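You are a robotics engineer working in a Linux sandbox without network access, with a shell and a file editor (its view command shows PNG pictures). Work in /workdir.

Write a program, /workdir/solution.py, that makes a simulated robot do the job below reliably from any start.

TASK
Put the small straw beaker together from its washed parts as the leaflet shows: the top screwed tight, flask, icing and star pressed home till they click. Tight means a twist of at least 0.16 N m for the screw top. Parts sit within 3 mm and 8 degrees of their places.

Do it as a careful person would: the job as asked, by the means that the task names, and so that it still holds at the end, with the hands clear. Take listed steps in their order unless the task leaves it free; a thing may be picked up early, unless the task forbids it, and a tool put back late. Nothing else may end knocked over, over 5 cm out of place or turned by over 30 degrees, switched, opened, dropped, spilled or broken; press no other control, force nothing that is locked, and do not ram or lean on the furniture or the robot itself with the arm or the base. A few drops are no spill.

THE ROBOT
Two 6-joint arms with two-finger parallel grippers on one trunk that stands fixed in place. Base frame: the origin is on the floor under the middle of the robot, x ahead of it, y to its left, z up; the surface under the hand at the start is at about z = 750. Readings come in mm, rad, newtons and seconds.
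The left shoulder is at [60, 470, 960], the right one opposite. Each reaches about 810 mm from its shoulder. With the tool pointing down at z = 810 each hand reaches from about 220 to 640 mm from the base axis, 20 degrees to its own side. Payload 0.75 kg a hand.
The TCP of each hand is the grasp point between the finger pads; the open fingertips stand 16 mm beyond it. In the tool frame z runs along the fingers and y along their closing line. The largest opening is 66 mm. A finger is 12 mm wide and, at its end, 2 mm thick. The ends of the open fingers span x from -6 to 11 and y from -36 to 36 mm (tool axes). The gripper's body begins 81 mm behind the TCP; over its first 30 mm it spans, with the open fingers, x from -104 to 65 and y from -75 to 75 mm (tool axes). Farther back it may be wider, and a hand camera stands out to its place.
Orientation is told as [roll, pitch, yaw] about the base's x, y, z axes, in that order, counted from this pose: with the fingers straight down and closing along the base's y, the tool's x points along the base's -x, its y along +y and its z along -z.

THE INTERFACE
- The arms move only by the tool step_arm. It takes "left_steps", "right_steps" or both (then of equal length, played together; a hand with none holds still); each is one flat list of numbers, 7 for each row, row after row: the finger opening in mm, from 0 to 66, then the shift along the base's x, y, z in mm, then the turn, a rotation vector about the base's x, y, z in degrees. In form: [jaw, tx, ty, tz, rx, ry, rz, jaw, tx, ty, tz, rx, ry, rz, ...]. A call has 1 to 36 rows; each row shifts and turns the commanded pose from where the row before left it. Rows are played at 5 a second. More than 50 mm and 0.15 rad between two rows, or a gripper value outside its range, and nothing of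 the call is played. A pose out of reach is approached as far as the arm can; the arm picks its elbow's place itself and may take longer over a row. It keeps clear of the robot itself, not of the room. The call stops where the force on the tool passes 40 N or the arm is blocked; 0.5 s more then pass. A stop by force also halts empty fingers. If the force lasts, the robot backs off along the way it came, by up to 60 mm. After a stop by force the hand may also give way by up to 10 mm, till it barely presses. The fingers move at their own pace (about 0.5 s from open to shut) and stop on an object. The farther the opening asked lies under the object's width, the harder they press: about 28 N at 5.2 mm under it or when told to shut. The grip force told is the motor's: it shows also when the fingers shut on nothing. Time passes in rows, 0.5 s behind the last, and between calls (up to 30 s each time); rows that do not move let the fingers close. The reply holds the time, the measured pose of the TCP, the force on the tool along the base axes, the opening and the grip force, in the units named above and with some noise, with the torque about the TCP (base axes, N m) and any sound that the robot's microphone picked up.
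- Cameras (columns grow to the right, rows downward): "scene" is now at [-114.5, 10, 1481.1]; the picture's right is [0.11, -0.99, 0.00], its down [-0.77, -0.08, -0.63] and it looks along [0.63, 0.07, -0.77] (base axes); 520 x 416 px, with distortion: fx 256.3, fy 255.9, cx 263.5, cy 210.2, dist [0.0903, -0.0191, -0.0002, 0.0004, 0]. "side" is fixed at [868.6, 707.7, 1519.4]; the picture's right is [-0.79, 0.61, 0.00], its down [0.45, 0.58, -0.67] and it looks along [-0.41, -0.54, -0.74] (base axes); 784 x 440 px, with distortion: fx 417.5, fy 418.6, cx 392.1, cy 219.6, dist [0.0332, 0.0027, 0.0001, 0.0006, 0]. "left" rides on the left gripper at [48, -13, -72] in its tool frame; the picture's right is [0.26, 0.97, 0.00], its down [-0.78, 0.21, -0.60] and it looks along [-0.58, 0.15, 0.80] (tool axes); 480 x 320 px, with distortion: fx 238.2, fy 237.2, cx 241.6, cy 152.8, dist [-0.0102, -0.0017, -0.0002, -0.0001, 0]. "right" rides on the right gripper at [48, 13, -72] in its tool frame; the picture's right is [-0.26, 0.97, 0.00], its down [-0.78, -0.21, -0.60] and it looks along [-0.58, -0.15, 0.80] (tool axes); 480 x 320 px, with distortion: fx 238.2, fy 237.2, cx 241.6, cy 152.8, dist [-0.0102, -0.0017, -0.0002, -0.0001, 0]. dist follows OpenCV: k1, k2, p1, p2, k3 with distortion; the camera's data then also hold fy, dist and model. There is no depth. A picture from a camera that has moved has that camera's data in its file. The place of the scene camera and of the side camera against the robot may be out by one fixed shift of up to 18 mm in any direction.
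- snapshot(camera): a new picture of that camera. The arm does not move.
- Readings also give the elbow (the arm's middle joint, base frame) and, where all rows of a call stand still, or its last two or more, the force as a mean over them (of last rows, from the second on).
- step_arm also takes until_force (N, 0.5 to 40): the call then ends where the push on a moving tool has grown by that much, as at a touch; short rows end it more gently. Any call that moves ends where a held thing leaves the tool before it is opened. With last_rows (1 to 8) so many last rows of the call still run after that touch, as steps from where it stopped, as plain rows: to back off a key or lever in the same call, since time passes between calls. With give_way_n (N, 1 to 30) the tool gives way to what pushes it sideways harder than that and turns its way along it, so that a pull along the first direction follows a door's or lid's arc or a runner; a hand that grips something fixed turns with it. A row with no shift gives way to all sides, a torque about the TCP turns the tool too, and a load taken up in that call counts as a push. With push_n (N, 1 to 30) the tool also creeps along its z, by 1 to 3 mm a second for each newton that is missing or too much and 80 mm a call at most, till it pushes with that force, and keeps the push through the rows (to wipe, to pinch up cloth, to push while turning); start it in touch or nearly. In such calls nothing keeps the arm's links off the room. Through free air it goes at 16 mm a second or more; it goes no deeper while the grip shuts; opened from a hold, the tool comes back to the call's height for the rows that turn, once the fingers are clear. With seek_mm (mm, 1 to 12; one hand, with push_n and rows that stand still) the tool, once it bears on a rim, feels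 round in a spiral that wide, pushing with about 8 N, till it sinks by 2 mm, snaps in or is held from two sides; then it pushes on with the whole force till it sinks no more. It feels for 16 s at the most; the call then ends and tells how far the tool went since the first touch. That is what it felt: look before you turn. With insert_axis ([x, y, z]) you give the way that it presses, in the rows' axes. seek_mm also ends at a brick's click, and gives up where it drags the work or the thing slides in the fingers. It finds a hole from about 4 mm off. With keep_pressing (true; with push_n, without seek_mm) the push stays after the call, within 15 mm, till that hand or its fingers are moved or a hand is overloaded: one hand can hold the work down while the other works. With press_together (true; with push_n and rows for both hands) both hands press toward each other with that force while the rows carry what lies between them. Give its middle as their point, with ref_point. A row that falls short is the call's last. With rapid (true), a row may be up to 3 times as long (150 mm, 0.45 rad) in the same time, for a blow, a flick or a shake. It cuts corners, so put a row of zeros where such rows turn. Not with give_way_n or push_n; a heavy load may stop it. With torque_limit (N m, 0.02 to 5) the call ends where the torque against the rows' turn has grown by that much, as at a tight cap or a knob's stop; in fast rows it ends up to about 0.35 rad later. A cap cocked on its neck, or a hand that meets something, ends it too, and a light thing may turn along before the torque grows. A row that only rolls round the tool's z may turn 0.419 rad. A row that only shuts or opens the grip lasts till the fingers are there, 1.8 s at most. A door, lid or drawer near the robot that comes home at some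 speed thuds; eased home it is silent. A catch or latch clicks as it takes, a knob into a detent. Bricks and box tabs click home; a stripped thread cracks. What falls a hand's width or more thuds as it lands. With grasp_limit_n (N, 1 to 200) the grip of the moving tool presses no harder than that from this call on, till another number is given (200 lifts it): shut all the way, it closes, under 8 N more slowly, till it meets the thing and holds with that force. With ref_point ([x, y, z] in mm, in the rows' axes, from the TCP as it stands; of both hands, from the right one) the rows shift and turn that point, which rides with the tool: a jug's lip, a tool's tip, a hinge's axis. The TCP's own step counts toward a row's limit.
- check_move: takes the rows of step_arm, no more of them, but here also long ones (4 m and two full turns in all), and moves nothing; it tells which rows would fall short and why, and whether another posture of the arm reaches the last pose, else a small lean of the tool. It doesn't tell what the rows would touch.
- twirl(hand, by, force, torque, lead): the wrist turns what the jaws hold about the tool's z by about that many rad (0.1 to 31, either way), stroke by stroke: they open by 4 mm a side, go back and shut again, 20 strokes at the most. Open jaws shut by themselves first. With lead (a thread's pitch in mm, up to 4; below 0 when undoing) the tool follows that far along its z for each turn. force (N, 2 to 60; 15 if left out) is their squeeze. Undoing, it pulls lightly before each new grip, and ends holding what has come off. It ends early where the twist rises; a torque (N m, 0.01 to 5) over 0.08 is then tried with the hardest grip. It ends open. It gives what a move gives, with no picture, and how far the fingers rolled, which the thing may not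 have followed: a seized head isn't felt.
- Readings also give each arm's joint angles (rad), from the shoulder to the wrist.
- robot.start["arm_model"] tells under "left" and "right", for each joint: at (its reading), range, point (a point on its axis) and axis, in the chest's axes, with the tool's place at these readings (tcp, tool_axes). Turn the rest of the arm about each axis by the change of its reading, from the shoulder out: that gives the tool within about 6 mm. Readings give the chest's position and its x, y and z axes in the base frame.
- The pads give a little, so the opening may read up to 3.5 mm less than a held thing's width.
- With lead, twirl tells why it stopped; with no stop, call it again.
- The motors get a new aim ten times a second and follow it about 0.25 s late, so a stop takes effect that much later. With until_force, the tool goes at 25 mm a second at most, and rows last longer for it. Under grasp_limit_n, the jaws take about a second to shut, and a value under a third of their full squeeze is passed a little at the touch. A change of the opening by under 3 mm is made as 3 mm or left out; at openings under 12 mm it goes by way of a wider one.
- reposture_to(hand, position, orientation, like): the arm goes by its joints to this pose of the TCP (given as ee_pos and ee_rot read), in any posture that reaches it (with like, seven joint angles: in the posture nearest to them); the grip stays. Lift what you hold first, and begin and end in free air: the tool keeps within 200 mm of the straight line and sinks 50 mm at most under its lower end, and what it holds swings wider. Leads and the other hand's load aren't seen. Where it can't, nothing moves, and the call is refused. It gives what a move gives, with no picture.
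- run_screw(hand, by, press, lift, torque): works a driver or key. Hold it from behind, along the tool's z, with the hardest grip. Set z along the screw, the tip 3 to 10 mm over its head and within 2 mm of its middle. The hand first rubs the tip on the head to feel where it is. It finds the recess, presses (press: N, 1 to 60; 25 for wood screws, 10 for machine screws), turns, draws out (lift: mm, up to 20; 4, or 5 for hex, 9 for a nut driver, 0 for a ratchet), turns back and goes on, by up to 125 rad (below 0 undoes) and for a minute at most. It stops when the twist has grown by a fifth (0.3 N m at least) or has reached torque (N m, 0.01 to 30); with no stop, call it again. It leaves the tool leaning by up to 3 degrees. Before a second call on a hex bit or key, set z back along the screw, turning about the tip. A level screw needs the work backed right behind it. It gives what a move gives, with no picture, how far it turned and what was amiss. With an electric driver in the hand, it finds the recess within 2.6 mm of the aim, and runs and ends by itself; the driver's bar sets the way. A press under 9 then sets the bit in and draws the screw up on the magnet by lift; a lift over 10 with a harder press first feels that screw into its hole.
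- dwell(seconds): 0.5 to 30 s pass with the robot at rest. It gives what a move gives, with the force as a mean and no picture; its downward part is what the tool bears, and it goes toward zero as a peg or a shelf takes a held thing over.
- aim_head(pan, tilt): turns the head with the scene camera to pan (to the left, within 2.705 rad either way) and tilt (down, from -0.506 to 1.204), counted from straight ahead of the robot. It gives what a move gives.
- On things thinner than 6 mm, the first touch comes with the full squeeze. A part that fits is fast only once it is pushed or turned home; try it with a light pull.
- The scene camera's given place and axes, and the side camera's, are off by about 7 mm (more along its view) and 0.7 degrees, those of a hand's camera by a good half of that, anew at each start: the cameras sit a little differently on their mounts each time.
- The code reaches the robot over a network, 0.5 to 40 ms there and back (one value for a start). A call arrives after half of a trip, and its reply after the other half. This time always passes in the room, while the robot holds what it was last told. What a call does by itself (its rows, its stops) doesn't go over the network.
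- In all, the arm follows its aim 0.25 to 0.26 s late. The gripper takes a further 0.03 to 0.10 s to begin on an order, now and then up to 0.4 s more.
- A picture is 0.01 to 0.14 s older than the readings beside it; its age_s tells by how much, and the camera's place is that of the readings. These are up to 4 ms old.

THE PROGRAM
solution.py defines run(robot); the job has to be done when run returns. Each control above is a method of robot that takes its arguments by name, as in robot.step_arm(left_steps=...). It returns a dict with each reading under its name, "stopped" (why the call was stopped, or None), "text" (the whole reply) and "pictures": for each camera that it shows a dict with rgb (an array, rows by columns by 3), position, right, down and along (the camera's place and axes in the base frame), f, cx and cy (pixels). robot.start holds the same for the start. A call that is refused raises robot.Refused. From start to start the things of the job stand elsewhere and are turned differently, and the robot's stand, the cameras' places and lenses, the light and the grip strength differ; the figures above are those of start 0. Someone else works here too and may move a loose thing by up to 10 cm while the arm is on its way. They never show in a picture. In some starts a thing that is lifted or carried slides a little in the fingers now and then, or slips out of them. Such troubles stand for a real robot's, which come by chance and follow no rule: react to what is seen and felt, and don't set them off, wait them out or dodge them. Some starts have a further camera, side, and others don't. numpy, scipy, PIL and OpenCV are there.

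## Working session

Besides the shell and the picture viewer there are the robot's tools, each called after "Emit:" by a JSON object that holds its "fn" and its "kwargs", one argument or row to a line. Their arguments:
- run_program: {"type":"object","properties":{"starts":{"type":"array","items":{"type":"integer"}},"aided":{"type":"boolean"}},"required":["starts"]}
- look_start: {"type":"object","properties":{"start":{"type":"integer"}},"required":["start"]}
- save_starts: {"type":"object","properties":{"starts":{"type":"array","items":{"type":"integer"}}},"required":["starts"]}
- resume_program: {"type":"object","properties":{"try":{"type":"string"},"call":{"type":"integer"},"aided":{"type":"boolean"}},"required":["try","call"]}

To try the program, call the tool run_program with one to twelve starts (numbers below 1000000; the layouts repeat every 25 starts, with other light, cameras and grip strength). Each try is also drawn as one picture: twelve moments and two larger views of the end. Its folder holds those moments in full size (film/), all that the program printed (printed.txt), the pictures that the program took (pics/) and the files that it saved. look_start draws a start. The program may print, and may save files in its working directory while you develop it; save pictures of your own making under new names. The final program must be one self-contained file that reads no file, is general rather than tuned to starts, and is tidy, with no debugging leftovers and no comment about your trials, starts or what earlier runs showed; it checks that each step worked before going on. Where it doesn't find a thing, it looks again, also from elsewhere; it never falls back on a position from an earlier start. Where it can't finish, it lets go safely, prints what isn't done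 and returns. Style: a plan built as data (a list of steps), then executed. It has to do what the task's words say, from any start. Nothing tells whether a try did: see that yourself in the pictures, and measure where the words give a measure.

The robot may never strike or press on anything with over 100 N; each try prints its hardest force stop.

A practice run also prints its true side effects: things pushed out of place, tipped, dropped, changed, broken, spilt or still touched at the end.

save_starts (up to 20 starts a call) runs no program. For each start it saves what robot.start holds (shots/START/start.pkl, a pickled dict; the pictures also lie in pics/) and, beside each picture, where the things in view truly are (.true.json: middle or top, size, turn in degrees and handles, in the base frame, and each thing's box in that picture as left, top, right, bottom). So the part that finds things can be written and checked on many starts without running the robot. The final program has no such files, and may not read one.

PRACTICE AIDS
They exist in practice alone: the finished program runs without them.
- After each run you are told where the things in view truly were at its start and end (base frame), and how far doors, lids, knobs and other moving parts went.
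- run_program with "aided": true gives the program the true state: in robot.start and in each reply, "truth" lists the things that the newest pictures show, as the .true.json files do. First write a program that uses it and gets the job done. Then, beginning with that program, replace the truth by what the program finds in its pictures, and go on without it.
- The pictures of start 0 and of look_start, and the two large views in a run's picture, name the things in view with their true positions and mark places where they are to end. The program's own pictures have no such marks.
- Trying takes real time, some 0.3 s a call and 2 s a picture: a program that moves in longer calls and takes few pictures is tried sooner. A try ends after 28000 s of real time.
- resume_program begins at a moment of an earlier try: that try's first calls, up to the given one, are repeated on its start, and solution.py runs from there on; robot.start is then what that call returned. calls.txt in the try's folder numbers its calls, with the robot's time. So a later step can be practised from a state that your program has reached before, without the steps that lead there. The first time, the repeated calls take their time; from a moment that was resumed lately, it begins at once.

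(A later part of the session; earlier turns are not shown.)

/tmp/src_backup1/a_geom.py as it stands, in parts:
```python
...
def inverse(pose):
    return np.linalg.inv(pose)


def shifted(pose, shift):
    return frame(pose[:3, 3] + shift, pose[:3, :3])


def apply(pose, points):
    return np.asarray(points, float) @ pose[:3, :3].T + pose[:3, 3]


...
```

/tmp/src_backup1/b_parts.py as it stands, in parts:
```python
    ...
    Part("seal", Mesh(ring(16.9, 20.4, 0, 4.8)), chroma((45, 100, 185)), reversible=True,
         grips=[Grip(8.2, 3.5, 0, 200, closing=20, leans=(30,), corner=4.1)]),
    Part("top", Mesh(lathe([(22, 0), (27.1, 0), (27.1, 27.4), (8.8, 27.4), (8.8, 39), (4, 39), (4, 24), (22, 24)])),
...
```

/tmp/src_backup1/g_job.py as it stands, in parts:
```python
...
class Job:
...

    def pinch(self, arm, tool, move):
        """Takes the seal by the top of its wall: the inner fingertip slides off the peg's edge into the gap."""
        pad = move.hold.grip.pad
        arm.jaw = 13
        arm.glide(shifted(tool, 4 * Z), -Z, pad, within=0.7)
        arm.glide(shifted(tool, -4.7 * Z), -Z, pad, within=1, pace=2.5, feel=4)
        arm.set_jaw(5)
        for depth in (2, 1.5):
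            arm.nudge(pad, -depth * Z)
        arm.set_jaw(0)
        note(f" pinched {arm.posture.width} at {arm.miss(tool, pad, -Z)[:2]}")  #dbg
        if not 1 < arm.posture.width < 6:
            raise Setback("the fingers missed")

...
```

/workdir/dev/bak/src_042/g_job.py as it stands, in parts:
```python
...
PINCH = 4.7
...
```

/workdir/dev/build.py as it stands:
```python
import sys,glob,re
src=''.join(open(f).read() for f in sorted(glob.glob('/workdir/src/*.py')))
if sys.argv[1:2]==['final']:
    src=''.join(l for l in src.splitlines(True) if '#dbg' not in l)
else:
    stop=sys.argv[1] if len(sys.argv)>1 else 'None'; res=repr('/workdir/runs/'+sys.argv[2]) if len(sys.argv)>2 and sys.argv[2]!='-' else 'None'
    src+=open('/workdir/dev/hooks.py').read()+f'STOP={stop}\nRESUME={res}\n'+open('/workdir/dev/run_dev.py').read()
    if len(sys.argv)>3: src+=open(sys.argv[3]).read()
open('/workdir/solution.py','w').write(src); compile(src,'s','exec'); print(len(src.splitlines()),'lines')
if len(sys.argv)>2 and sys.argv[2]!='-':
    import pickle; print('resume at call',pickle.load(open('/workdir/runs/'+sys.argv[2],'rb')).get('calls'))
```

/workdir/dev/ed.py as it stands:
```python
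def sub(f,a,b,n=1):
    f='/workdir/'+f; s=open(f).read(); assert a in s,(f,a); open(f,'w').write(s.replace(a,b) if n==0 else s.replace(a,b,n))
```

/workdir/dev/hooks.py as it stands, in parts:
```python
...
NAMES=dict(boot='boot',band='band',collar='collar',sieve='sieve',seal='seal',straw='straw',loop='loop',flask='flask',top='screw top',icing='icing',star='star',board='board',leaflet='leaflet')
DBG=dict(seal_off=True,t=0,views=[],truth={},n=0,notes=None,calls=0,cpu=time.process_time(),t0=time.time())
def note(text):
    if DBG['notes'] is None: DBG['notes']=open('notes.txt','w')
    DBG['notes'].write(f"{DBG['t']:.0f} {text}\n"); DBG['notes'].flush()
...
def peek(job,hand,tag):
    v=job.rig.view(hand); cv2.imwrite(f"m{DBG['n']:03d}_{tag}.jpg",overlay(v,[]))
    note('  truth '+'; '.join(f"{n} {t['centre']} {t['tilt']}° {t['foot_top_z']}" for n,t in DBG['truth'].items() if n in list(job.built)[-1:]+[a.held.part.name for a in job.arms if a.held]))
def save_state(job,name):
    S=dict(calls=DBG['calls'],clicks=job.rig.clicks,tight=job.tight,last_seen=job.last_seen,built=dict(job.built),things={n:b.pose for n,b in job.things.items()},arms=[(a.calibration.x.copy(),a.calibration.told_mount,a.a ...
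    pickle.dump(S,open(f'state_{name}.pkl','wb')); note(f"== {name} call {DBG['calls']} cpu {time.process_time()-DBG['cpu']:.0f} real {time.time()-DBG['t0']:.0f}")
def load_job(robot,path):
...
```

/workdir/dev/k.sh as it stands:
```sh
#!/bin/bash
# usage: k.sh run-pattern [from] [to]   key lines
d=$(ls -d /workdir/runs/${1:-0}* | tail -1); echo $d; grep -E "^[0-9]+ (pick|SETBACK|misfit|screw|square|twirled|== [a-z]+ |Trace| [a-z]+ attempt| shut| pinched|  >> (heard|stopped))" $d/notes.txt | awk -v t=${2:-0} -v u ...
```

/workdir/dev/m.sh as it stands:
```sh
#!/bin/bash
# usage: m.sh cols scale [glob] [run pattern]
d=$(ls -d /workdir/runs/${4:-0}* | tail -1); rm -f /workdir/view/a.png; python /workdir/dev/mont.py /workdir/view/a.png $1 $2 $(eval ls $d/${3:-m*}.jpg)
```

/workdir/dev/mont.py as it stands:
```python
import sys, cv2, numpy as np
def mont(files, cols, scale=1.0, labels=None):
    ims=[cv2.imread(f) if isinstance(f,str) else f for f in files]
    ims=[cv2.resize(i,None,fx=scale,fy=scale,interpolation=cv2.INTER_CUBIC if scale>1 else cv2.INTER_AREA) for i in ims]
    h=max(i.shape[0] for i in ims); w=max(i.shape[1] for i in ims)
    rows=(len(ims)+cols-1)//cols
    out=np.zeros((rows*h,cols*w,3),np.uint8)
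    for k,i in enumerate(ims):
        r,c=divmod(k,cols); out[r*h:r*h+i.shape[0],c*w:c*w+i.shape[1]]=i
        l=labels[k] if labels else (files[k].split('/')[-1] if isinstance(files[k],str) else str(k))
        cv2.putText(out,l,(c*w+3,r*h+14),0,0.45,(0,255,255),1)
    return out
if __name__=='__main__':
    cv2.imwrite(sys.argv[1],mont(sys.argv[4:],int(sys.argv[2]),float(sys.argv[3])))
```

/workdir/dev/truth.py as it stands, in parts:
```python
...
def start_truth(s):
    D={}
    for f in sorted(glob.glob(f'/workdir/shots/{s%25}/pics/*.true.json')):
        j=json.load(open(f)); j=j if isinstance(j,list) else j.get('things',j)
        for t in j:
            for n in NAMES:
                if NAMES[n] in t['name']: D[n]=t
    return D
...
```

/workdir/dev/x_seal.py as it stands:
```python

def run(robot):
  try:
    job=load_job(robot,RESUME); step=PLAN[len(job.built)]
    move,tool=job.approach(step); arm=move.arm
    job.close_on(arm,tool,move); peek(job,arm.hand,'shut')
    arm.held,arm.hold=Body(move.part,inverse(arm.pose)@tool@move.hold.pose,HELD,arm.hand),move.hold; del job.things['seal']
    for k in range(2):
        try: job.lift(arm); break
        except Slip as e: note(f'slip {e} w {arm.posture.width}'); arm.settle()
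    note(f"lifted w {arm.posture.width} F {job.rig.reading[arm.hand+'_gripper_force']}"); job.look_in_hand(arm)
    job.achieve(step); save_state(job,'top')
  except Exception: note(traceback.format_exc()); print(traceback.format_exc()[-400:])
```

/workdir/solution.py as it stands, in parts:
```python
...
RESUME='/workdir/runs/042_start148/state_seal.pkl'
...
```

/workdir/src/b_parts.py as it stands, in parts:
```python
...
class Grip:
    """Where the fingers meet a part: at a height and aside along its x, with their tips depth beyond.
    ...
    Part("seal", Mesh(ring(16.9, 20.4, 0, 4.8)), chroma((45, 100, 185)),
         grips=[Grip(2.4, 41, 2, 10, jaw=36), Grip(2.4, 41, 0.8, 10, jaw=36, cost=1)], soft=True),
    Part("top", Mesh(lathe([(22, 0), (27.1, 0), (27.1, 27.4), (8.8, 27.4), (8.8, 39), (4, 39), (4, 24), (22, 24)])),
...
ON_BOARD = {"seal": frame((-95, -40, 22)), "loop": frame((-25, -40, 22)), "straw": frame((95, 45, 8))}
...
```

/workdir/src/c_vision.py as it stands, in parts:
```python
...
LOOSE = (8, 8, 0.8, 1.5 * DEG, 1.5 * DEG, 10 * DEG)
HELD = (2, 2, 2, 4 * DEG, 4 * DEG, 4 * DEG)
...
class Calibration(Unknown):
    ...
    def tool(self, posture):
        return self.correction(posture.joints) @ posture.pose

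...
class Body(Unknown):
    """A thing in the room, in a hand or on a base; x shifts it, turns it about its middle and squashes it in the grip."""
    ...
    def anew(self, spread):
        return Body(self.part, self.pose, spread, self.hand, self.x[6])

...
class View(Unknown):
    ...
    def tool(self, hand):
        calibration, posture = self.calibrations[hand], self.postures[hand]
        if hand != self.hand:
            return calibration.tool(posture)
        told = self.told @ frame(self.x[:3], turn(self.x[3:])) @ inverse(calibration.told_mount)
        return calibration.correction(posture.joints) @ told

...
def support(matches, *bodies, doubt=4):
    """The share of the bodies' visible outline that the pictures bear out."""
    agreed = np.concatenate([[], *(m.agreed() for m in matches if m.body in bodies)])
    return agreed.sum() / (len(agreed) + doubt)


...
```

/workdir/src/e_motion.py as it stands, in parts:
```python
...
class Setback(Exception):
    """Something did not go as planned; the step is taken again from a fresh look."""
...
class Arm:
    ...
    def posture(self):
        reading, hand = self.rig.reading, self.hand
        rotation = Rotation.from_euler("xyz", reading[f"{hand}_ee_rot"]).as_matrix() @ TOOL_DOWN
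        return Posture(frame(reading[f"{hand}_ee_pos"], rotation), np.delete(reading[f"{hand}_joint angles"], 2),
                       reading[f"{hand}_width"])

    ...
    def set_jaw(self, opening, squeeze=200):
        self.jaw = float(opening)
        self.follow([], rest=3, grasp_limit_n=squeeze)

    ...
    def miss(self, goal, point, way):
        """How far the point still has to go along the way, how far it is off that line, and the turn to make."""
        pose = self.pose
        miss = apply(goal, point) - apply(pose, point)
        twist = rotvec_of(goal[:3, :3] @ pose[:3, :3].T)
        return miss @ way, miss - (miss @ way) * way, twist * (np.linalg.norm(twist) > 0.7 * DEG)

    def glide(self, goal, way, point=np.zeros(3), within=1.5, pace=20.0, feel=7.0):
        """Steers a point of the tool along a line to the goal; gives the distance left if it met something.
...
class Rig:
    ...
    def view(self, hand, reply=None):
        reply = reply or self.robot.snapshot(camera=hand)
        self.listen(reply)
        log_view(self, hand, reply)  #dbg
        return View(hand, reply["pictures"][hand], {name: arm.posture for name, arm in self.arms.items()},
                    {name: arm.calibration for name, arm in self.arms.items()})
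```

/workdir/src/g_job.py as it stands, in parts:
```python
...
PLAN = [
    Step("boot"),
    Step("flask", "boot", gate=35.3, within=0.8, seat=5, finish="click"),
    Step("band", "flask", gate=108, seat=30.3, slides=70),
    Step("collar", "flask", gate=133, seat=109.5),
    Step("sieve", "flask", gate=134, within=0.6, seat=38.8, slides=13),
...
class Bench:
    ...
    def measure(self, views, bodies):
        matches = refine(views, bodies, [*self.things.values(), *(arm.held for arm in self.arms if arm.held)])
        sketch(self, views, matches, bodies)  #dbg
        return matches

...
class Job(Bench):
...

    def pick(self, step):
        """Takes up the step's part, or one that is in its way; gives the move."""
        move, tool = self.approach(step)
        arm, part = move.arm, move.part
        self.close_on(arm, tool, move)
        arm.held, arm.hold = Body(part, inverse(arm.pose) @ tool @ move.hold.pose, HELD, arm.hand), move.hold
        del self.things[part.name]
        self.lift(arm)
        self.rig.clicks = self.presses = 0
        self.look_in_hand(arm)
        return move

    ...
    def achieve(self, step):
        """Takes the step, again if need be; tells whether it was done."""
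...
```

Emit:
{"fn": "resume_program", "kwargs": {
  "try": "042_start148",
  "call": 346,
  "aided": true
}}

```text
start 148: the program ran to its end; ended at 451 s after 31 calls; force stops 0; side effects: none; picture: runs/043_start148/film.png
truly, at the start (base frame, mm): striped boot middle [371.0, 220.0, 767.0], turned -90.0 degrees; grip band middle [399.0, 383.0, 766.0], turned -94.0 degrees; handle collar middle [521.0, 54.0, 782.0], turned -162.0 degrees; fruit sieve middle [540.0, 454.0, 801.0], turned -48.0 degrees; seal ring middle [500.0, -52.0, 774.0], turned -97.0 degrees; straw middle [561.0, -251.0, 828.0], turned -97.0 degrees; carrying loop middle [488.0, -146.0, 774.0], turned -97.0 degrees; small flask middle [572.0, 339.0, 776.0], turned -43.0 degrees; screw top middle [541.0, 179.0, 770.0], turned -164.0 degrees; icing dome middle [336.0, 499.0, 759.0], turned -24.0 degrees; small star cap middle [671.0, -137.0, 757.0], turned -119.0 degrees; drying board middle [528.0, -152.0, 791.0], turned -97.0 degrees
truly, at the end (base frame, mm): striped boot middle [305.0, -10.0, 767.0], turned -53.0 degrees; grip band middle [305.0, -10.0, 801.0], turned -77.0 degrees; handle collar middle [305.0, -11.0, 837.0], turned -180.0 degrees; fruit sieve middle [305.0, -10.0, 845.0], turned -117.0 degrees; seal ring middle [499.0, -56.0, 775.0], turned -100.0 degrees; straw middle [561.0, -251.0, 828.0], turned -97.0 degrees; carrying loop middle [488.0, -146.0, 774.0], turned -97.0 degrees; small flask middle [305.0, -10.0, 822.0], turned 59.0 degrees; screw top middle [541.0, 179.0, 770.0], turned -164.0 degrees; icing dome middle [336.0, 499.0, 759.0], turned -24.0 degrees; small star cap middle [671.0, -137.0, 757.0], turned -119.0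 degrees; drying board middle [528.0, -151.0, 791.0], turned -97.0 degrees; leaflet middle [778.0, 209.0, 883.0], turned -94.0 degrees
247, in run
    note(f"lifted w {arm.posture.width} F {job.rig.reading[arm.hand+'_gripper_force']}"); job.look_in_hand(arm)
                                                                                          ~~~~~~~~~~~~~~~~^^^^^
  File "solution.py", line 1664, in look_in_hand
    raise Slip(f"the {held.part.name} is not in the fingers", arm)
<run_path>.Slip: the seal is not in the fingers
```

```bash
cd /workdir; cat runs/043_start148/notes.txt | sed 's/np.float64//g; s/array//g' | cut -c1-170 | tail -42; ls runs/043_start148; dev/m.sh 2 0.8
```

```text
0 pick seal right cost 1.4 direct True lean 20 open 65 tool z [ 0.27  0.19 -0.95] q [45. 51. 65. -6. 46. 18.]
428   m001 0.92 seal at [499.9 -53.5 773. ] tilt 0.9 d [0.3 0.3 0.6] [ 0.6 -0.5  0.2] sq 0.00 true-est [ 0.   1.5 -1.4] tilt 0
428    glide ahead 48.0 off [-3.9 -1.  -0.8] twist 0.0 push 0.6
429    glide ahead 28.7 off [ 0.6 -0.5  0.1] twist 0.0 push 1.0
430    glide ahead 8.6 off [ 2.3 -0.   0.4] twist 0.0 push 0.5
430    glide ahead 3.5 off [ 1.4 -0.7  0.2] twist 0.0 push 1.5
431    glide ahead 1.2 off [ 0.3 -0.7 -0. ] twist 0.0 push 2.5
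432    glide ahead 1.4 off [-2.3 -1.9 -0.7] twist 0.0 push 0.6
432    glide ahead -0.3 off [-1.7 -0.9 -0.4] twist 0.0 push 1.4
433    glide ahead -0.5 off [-1.3 -0.4 -0.3] twist 0.0 push -1.2
434    glide ahead -2.3 off [0.7 1.3 0.3] twist 0.0 push -1.7
435    glide ahead -2.1 off [0.6 1.3 0.3] twist 0.0 push 1.5
436    glide ahead -1.1 off [-0.6  0.2 -0.1] twist 0.0 push 0.7
436    glide ahead 14.9 off [-0.6  0.2 -0.1] twist 0.0 push 0.7
436    glide ahead 9.7 off [-0.2  0.3 -0. ] twist 0.7 push 1.7
437    glide ahead 2.4 off [0.6 0.3 0.2] twist 0.0 push 0.6
438    glide ahead 1.9 off [0.6 0.1 0.1] twist 0.0 push 2.0
439    glide ahead 1.0 off [ 0.2 -0.5 -0. ] twist 0.0 push 2.1
440    glide ahead 0.1 off [-0.6 -0.4 -0.2] twist 0.0 push 0.6
442  shut 40.0 force 9.0 at ((0.17102147374245863), ([-1.73533972, -0.87258937, -0.43317493]))
442   truth sieve [305.0, -10.0, 845.0] 0° [794.0, 896.0]
442    glide ahead 14.0 off [0. 0. 0.] twist 0.0 push -0.2
444    glide ahead 8.6 off [-0.2  0.3  0. ] twist 0.0 push 1.3
444   >> stopped in row 1 (right hand): the held thing left the tool; the commanded pose is now the measured one
444 slip the right arm was stopped: stopped in row 1 (right hand): the held thing left the tool; the commanded pose is now the measured one w 35.3
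445    glide ahead 14.0 off [0. 0. 0.] twist 0.0 push 0.5
446    glide ahead 14.8 off [3.6 3.2 0. ] twist 1.4 push 0.5
447    glide ahead 12.6 off [4.3 3.9 0. ] twist 2.0 push 1.5
448    glide ahead 4.6 off [3.8 3.7 0. ] twist 2.0 push 1.1
448    glide ahead 2.9 off [1.3 0.8 0. ] twist 1.0 push -0.6
449    glide ahead 2.3 off [ 0.4 -0.3  0. ] twist 0.0 push 0.5
450    glide ahead -1.0 off [-1.4 -1.4  0. ] twist 0.0 push 0.8
451 lifted w 34.9 F 0.0
451   m003 0.04 seal at [504.4 -52.5 822.1] tilt 36.1 d [-1.1 -0.5 -0.7] [0.  0.4 0.2] sq -0.03 true-est [ -4.2  -2.7 -49. ] tilt 11
451 Traceback (most recent call last):
  File "solution.py", line 2247, in run
    note(f"lifted w {arm.posture.width} F {job.rig.reading[arm.hand+'_gripper_force']}"); job.look_in_hand(arm)
                                                                                          ~~~~~~~~~~~~~~~~^^^^^
  File "solution.py", line 1664, in look_in_hand
    raise Slip(f"the {held.part.name} is not in the fingers", arm)
<run_path>.Slip: the seal is not in the fingers

calls.txt
film
film.png
joints.pkl
m001_0_seal.jpg
m002_shut.jpg
m003_0_seal.jpg
notes.txt
pics
printed.txt
solution.py
views.pkl
```

View /workdir/view/a.png

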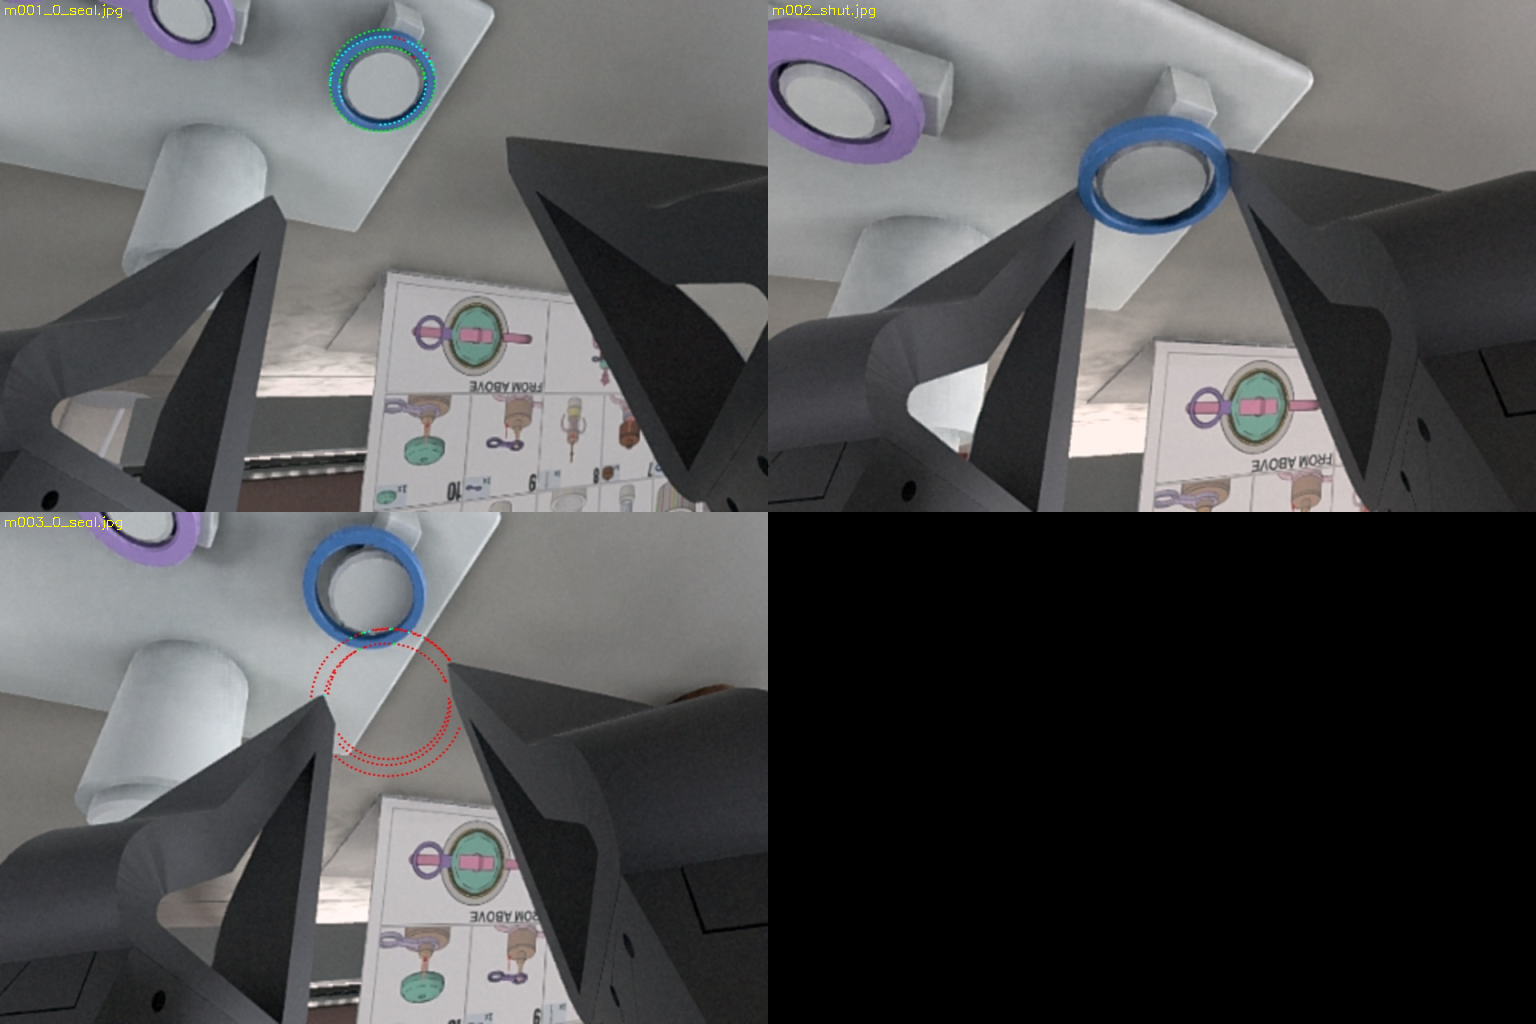

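```bash
cd /workdir; sed -i 's/Grip(2.4, 41, 2, 10, jaw=36), Grip(2.4, 41, 0.8, 10, jaw=36, cost=1)/Grip(2.4, 41, 3, 1), Grip(2.4, 41, 1.2, 1, cost=1)/' src/b_parts.py; python dev/build.py None 042_start148/state_seal.pkl dev/x_seal.py
```

```text
2249 lines
resume at call 346
```

Emit:
{"fn": "resume_program", "kwargs": {
  "try": "042_start148",
  "call": 346,
  "aided": true
}}

```text
start 148: the program ran to its end; ended at 448 s after 26 calls; force stops 0; side effects: none; picture: runs/044_start148/film.png
truly, at the start (base frame, mm): striped boot middle [371.0, 220.0, 767.0], turned -90.0 degrees; grip band middle [399.0, 383.0, 766.0], turned -94.0 degrees; handle collar middle [521.0, 54.0, 782.0], turned -162.0 degrees; fruit sieve middle [540.0, 454.0, 801.0], turned -48.0 degrees; seal ring middle [500.0, -52.0, 774.0], turned -97.0 degrees; straw middle [561.0, -251.0, 828.0], turned -97.0 degrees; carrying loop middle [488.0, -146.0, 774.0], turned -97.0 degrees; small flask middle [572.0, 339.0, 776.0], turned -43.0 degrees; screw top middle [541.0, 179.0, 770.0], turned -164.0 degrees; icing dome middle [336.0, 499.0, 759.0], turned -24.0 degrees; small star cap middle [671.0, -137.0, 757.0], turned -119.0 degrees; drying board middle [528.0, -152.0, 791.0], turned -97.0 degrees
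truly, at the end (base frame, mm): striped boot middle [305.0, -10.0, 767.0], turned -53.0 degrees; grip band middle [305.0, -10.0, 801.0], turned -77.0 degrees; handle collar middle [305.0, -11.0, 837.0], turned -180.0 degrees; fruit sieve middle [305.0, -10.0, 845.0], turned -117.0 degrees; seal ring middle [501.0, -52.0, 774.0], turned -102.0 degrees; straw middle [561.0, -251.0, 828.0], turned -97.0 degrees; carrying loop middle [488.0, -146.0, 774.0], turned -97.0 degrees; small flask middle [305.0, -10.0, 822.0], turned 59.0 degrees; screw top middle [541.0, 179.0, 770.0], turned -164.0 degrees; icing dome middle [336.0, 499.0, 759.0], turned -24.0 degrees; small star cap middle [671.0, -137.0, 757.0], turned -119.0 degrees; drying board middle [528.0, -152.0, 791.0], turned -97.0 degrees; leaflet middle [778.0, 209.0, 883.0], turned -94.0 degrees
247, in run
    note(f"lifted w {arm.posture.width} F {job.rig.reading[arm.hand+'_gripper_force']}"); job.look_in_hand(arm)
                                                                                          ~~~~~~~~~~~~~~~~^^^^^
  File "solution.py", line 1664, in look_in_hand
    raise Slip(f"the {held.part.name} is not in the fingers", arm)
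<run_path>.Slip: the seal is not in the fingers
```

```bash
cd /workdir; grep -v "glide" runs/044_start148/notes.txt | sed 's/np.float64//g; s/array//g' | cut -c1-170 | head -50; dev/m.sh 3 0.6
```

```text
0 pick seal right cost 1.4 direct True lean 20 open 65 tool z [ 0.27  0.19 -0.95] q [45. 51. 65. -6. 46. 18.]
428   m001 0.93 seal at [499.9 -53.7 773. ] tilt 0.9 d [0.3 0.1 0.5] [ 0.7 -0.6  0. ] sq -0.00 true-est [ 0.1  1.7 -1.4] tilt 0
439  shut 40.0 force 4.0 at ((-4.4537110787311464e-05), ([-1.87202453, -0.91270993, -0.46787924]))
439   truth sieve [305.0, -10.0, 845.0] 0° [794.0, 896.0]
442   >> stopped in row 1 (right hand): the held thing left the tool; the commanded pose is now the measured one
442 slip the right arm was stopped: stopped in row 1 (right hand): the held thing left the tool; the commanded pose is now the measured one w 31.7
448 lifted w 0.0 F 8.8
448   m003 0.10 seal at [498.3 -56.2 809. ] tilt 23.8 d [ 0.1 -0.2 -0.3] [-0.8 -0.8  0.9] sq -0.01 true-est [  1.8   3.8 -37.2] tilt 0
448 Traceback (most recent call last):
  File "solution.py", line 2247, in run
    note(f"lifted w {arm.posture.width} F {job.rig.reading[arm.hand+'_gripper_force']}"); job.look_in_hand(arm)
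                                                                                          ~~~~~~~~~~~~~~~~^^^^^
  File "solution.py", line 1664, in look_in_hand
    raise Slip(f"the {held.part.name} is not in the fingers", arm)
<run_path>.Slip: the seal is not in the fingers
```

```bash
cd /workdir; cp dev/bak/src_042/*.py src/; cd dev; python - <<'EOF'
from truth import *
print([start_truth(n)['board']['yaw'] for n in range(25)]); print(start_truth(0)['seal'])
EOF
cat > e1.py <<'EOF'
from ed import sub
g='src/g_job.py'; b='src/b_parts.py'
sub(b,"grips=[Grip(8.2, 3.5, 0, 200, closing=20, leans=(30,), corner=4.1)]),",
"""grips=[Grip(8.2, 3.5, 0, 200, spins, closing=19.3, leans=(30,), corner=4.1, cost=cost)
                for spins, cost in (((-8, 0, 8, 172, 180, 188), 0), (Grip.spins, 6))]),""")
s=open('/workdir/'+g).read()
a=s.index('    def pinch(self'); c=s.index('    def pick(self')
open('/workdir/'+g,'w').write(s[:a]+'''    def widen_gap(self, arm, astride, pad):
        """Pushes the seal against its peg from behind, which doubles the gap on the other side."""
        arm.jaw = 49
        arm.glide(shifted(astride, 9 * Z), -Z, pad, within=1.2)
        arm.glide(astride, -Z, pad, within=1.5, pace=5)
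        arm.glide(shifted(astride, 7.5 * astride[:3, 1]), astride[:3, 1], pad, within=1.5, pace=3, feel=3)
        peek(self, arm.hand, 'pushed')  #dbg
        arm.set_jaw(57)
        arm.glide(shifted(arm.pose, 11 * Z), Z, pad, within=3, pace=8)

    def pinch(self, arm, tool, move):
        """Takes the seal by the top of its wall, with the corner of one fingertip inside it."""
        grip, outward, first = move.hold.grip, tool[:3, 1], self.things["seal"].centre
        deep = shifted(tool, -PINCH * Z)
        if "board" in self.things and np.linalg.norm(apply(inverse(self.things["board"].pose @ ON_BOARD["seal"]), first)) < 6:
            self.widen_gap(arm, shifted(deep, -grip.closing * outward), grip.pad)
        arm.jaw = 7
        for aside in (0, 0, -0.7, 0.7):
            arm.glide(shifted(deep, self.things["seal"].centre - first + 7 * Z), -Z, grip.pad, within=1.2)
            seen = self.things["seal"].anew(LOOSE)
            if support(self.measure([self.rig.view(arm.hand)], [seen]), seen) < 0.4:
                break
            self.things["seal"] = seen
            goal = shifted(deep, seen.centre - first + (aside + (arm.posture.width - 7) / 2) * outward)
            arm.glide(shifted(goal, 4.5 * Z), -Z, grip.pad, within=0.5, pace=2)
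            left = arm.glide(goal, -Z, grip.pad, within=0.9, pace=1.5, feel=3)
            note(f" pinch attempt {left:.1f} {arm.miss(goal, grip.pad, -Z)[0]:.1f} out {-arm.miss(goal, grip.pad, -Z)[1] @ outward:.1f} w {arm.posture.width}"); peek(self, arm.hand, 'pinch')  #dbg
            if left < 1.2:
                arm.set_jaw(0)
                note(f" pinched {arm.posture.width} at {arm.miss(goal, grip.pad, -Z)[:2]}")  #dbg
                break
            arm.glide(shifted(goal, 9 * Z), Z, grip.pad, within=2, pace=4)
        if not 1 < arm.posture.width < 5:
            raise Setback("the fingers missed")

'''+s[c:])
sub(g,'''        arm.held, arm.hold = Body(part, inverse(arm.pose) @ tool @ move.hold.pose, HELD, arm.hand), move.hold
        del self.things[part.name]
''','''        arm.held, arm.hold = Body(part, inverse(arm.pose) @ self.things.pop(part.name).pose, HELD, arm.hand), move.hold
''')
sub('dev/hooks.py',"DBG=dict(seal_off=True,t=0,","DBG=dict(t=0,")
EOF
python e1.py; cat > x_seal.py <<'EOF'

def run(robot):
  try:
    job=load_job(robot,RESUME); step=PLAN[len(job.built)]
    job.achieve(step); save_state(job,'top')
  except Exception: note(traceback.format_exc()); print(traceback.format_exc()[-400:])
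EOF
cd ..; python dev/build.py None 042_start148/state_seal.pkl dev/x_seal.py
```

```text
[-95.0, -91.0, -105.0, -88.0, -91.0, -91.0, -90.0, -96.0, -89.0, -82.0, -90.0, -104.0, -72.0, -93.0, -79.0, -91.0, -86.0, -95.0, -92.0, -90.0, -86.0, -90.0, -92.0, -97.0, -120.0]
{'name': 'seal ring', 'centre': [523.0, -30.0, 774.0], 'size': [41.0, 41.0, 5.0], 'yaw': -95.0, 'tilt': 0, 'foot_top_z': [772.0, 777.0], 'box': [320, 184, 336, 196]}
2283 lines
resume at call 346
```

Emit:
{"fn": "resume_program", "kwargs": {
  "try": "042_start148",
  "call": 346,
  "aided": true
}}

```text
start 148: the program ran to its end; ended at 528 s after 121 calls; force stops 0; side effects: none; picture: runs/045_start148/film.png
truly, at the start (base frame, mm): striped boot middle [371.0, 220.0, 767.0], turned -90.0 degrees; grip band middle [399.0, 383.0, 766.0], turned -94.0 degrees; handle collar middle [521.0, 54.0, 782.0], turned -162.0 degrees; fruit sieve middle [540.0, 454.0, 801.0], turned -48.0 degrees; seal ring middle [500.0, -52.0, 774.0], turned -97.0 degrees; straw middle [561.0, -251.0, 828.0], turned -97.0 degrees; carrying loop middle [488.0, -146.0, 774.0], turned -97.0 degrees; small flask middle [572.0, 339.0, 776.0], turned -43.0 degrees; screw top middle [541.0, 179.0, 770.0], turned -164.0 degrees; icing dome middle [336.0, 499.0, 759.0], turned -24.0 degrees; small star cap middle [671.0, -137.0, 757.0], turned -119.0 degrees; drying board middle [528.0, -152.0, 791.0], turned -97.0 degrees
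truly, at the end (base frame, mm): striped boot middle [305.0, -10.0, 767.0], turned -53.0 degrees; grip band middle [305.0, -10.0, 801.0], turned -77.0 degrees; handle collar middle [305.0, -11.0, 837.0], turned -180.0 degrees; fruit sieve middle [306.0, -10.0, 845.0], turned -116.0 degrees; seal ring middle [305.0, -10.0, 894.0], turned -78.0 degrees; straw middle [560.0, -250.0, 828.0], turned -96.0 degrees; carrying loop middle [486.0, -146.0, 774.0], turned -96.0 degrees; small flask middle [305.0, -10.0, 822.0], turned 59.0 degrees; screw top middle [541.0, 179.0, 770.0], turned -164.0 degrees; icing dome middle [336.0, 499.0, 759.0], turned -24.0 degrees; small star cap middle [671.0, -137.0, 757.0], turned -119.0 degrees; drying board middle [525.0, -151.0, 791.0], turned -96.0 degrees; leaflet middle [778.0, 209.0, 883.0], turned -94.0 degrees
```

```bash
cd /workdir; cat runs/045_start148/notes.txt | sed 's/np.float64//g; s/array//g; s/twist [0-9.]* //; s/  */ /g' | cut -c1-150 | head -90; dev/m.sh 3 0.6
```

```text
0 pick seal right cost 2.0 direct True lean 30 open 17.5 tool z [ 0.11 0.48 -0.87] q [ 40. 46. 75. 28. 37. -52.]
426 m001 0.93 seal at [499.3 -53.3 773. ] tilt 0.5 d [-0.3 0.5 0.5] [ 0.5 -1.1 0.7] sq -0.00 true-est [ 0.7 1.3 -1.4] tilt 0
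426 glide ahead 58.1 off [20.2 16.8 0. ] push 1.3
428 glide ahead 56.4 off [7.5 5.6 0. ] push -0.6
428 glide ahead 36.0 off [2.4 1.8 0. ] push 0.4
429 glide ahead 18.2 off [-0.9 -1.3 0. ] push 0.3
430 glide ahead 6.6 off [ 0. -1. 0.] push 1.2
431 glide ahead 1.0 off [ 1.2 -0.8 0. ] push 0.3
432 glide ahead 1.5 off [ 0.2 -0.2 0. ] push 0.5
432 glide ahead 1.3 off [-1.4 0.5 0. ] push 0.3
433 glide ahead -0.3 off [-1.6 0.7 0. ] push 0.4
434 glide ahead -0.7 off [0.3 0.4 0. ] push -0.8
434 glide ahead 8.3 off [0.3 0.4 0. ] push -0.8
435 glide ahead 4.6 off [ 1.1 -1.5 0. ] push 0.7
436 glide ahead 1.1 off [1.1 0.6 0. ] push 1.9
436 glide ahead -1.0 off [-0.4 1.3 0. ] push 0.9
436 glide ahead 8.2 off [0.3 1.1 1. ] push -2.8
437 glide ahead 7.6 off [0.2 0.6 1.2] push 3.2
438 glide ahead 5.4 off [0.4 1.5 1.3] push 4.5
438 glide ahead 2.9 off [0.2 0.7 1.3] push 3.2
439 glide ahead 2.0 off [0.1 0.2 1.1] push 4.2
440 glide ahead 1.8 off [0.2 0.8 0.7] push 3.1
441 glide ahead 1.8 off [0.2 0.7 0.7] push 4.4
441 glide ahead 1.7 off [0.2 0.7 0.8] push 4.6
442 glide ahead 1.1 off [0.2 0.9 0.4] push 4.2
443 glide ahead 0.9 off [0.3 0.9 0.4] push 5.5
444 glide ahead 0.4 off [0.3 1.2 0.3] push 5.2
444 truth sieve [305.0, -10.0, 845.0] 0° [794.0, 896.0]
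445 glide ahead 11.0 off [0. 0. 0.] push -0.4
446 glide ahead 6.1 off [ 5.3 -2.4 0. ] push 1.0
447 glide ahead 2.6 off [ 3. -3.9 0. ] push -0.9
448 glide ahead 2.4 off [ 0.6 -1.6 0. ] push 0.3
448 glide ahead 3.3 off [ 1.6 -0.2 0. ] push 1.4
449 glide ahead 4.7 off [1.8 1.2 0. ] push 1.2
450 glide ahead 2.5 off [1.8 1.2 0. ] push 2.0
450 glide ahead -0.3 off [0.7 0.3 0. ] push -0.5
450 glide ahead 4.2 off [-10.8 4.4 0. ] push 0.5
452 glide ahead 3.7 off [-2.4 0.4 0. ] push -0.9
452 glide ahead 3.8 off [-2.1 0.7 0. ] push -1.2
453 glide ahead 3.8 off [-1.4 -0.7 0. ] push -1.2
454 glide ahead 1.4 off [0.1 0.2 0. ] push 0.2
455 glide ahead 0.9 off [ 0.5 -0.4 0. ] push -0.2
456 glide ahead 0.9 off [ 0.9 -0.2 0. ] push 0.7
456 glide ahead 1.0 off [ 1. -0.5 0. ] push 2.1
457 glide ahead 1.1 off [ 0.9 -0.8 0. ] push -0.2
458 glide ahead 1.1 off [ 0.5 -0.9 0. ] push 0.6
459 glide ahead 1.1 off [-0.3 -0.7 0. ] push 1.3
459 glide ahead -0.3 off [-0.6 -0.4 0. ] push 1.0
459 m003 0.93 seal at [495.7 -52.7 773.7] tilt 0.8 d [-3.7 0.6 0.8] [ 0.1 -0.5 0.8] sq 0.00 true-est [ 0.4 0.7 -2.1] tilt 0
459 glide ahead 1.5 off [-4. 0.1 0. ] push 1.0
460 glide ahead 0.0 off [-2.5 1.5 0. ] push -1.4
461 glide ahead 0.0 off [-0.2 0.3 0. ] push -0.5
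461 glide ahead 4.5 off [-0.2 0.3 0. ] push -0.5
462 met at 3.6 push 1.7 free -1.4
462 pinch attempt 3.6 2.8 out 1.4 w 6.5
462 truth sieve [305.0, -10.0, 845.0] 0° [794.0, 896.0]
462 glide ahead 6.2 off [ 1.4 -0.1 0. ] push -1.0
463 glide ahead 6.3 off [1.3 0.2 0. ] push 1.6
464 glide ahead 1.8 off [ 0.8 -0.2 0. ] push 1.5
465 glide ahead 1.4 off [1.1 0. 0. ] push 2.3
465 glide ahead 1.0 off [ 0.9 -0.1 0. ] push 2.3
466 glide ahead -0.2 off [ 0.2 -0.5 0. ] push 2.0
466 glide ahead 2.2 off [-0.1 -0.5 0. ] push -2.0
467 glide ahead 2.3 off [-0. -0.2 0. ] push 0.9
468 glide ahead 2.7 off [-0.1 -0.6 0. ] push 0.2
468 glide ahead 2.7 off [-0.3 -0.5 0. ] push 0.7
469 glide ahead 1.9 off [-0.3 -0.3 0. ] push 0.3
470 glide ahead -0.1 off [0.4 0.2 0. ] push 0.4
470 m005 0.94 seal at [495.3 -53.2 773.7] tilt 0.7 d [-0.4 -0.5 -0. ] [-0.2 -0.1 2.5] sq 0.00 true-est [ 0.7 0.2 -2.1] tilt 0
470 glide ahead 2.4 off [ 0.3 -0.3 0. ] push 0.4
471 glide ahead 2.0 off [ 0.3 -0.3 0. ] push 0.9
472 glide ahead 0.9 off [ 0.1 -0. 0. ] push 0.9
472 glide ahead 0.8 off [ 0.1 -0. 0. ] push 0.9
473 glide ahead -1.0 off [ 0.3 -0. 0. ] push 2.0
473 glide ahead 3.5 off [ 0.3 -0. 0. ] push 2.0
474 glide ahead 1.5 off [0.3 0.2 0. ] push 0.4
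475 glide ahead 2.1 off [-1.1 -0.4 0. ] push 0.0
475 glide ahead 1.2 off [-2. -0.8 0. ] push 0.6
476 glide ahead 0.5 off [-1.6 -0.6 0. ] push -0.9
477 glide ahead -0.6 off [-0.1 0.4 0. ] push -1.5
477 pinch attempt 0.0 -0.6 out -0.2 w 6.5
477 truth sieve [305.0, -10.0, 845.0] 0° [794.0, 896.0]
478 pinched 1.8 at ((-0.3249467840937541), ([-0.50859818, 0.57863746, 0. ]))
478 glide ahead 14.0 off [0. 0. 0.] push -1.1
479 glide ahead 5.2 off [ 0.9 -0.3 0. ] push 1.9
480 glide ahead 3.3 off [-0.2 -0.1 0. ] push 1.6
481 glide ahead 0.5 off [-0.3 -0.3 0. ] push 1.3
482 m007 0.95 seal at [495.6 -52.5 814.4] tilt 0.5 d [-0.1 -0.1 0.3] [ 0.2 0.1 -0.3] sq -0.00 true-est [-0.6 1.5 -1.8] tilt 0
490 glide ahead 7.0 off [-0.6 -0.9 0. ] push -1.1
490 glide ahead 4.5 off [ 1.1 -1.1 0. ] push 1.4
```

```bash
cd /workdir; dev/k.sh 045; dev/m.sh 3 0.55 'm00[1-7]*'
```

```text
/workdir/runs/045_start148
 | 0 pick seal right cost 2.0 lean 30 open 17.5 | pinch attempt 3.6 2.8 out 1.4 w 6.5 | pinch attempt 0.0 -0.6 out -0.2 w 6.5 | pinched 1.8 | seal attempt 0: -1.2 of 1.0 left; [-0.1 0.3 0. ] | misfit seal [-0.7 0.4 0.2 0. ] support 0.90
528 == top call 467 real 134
```

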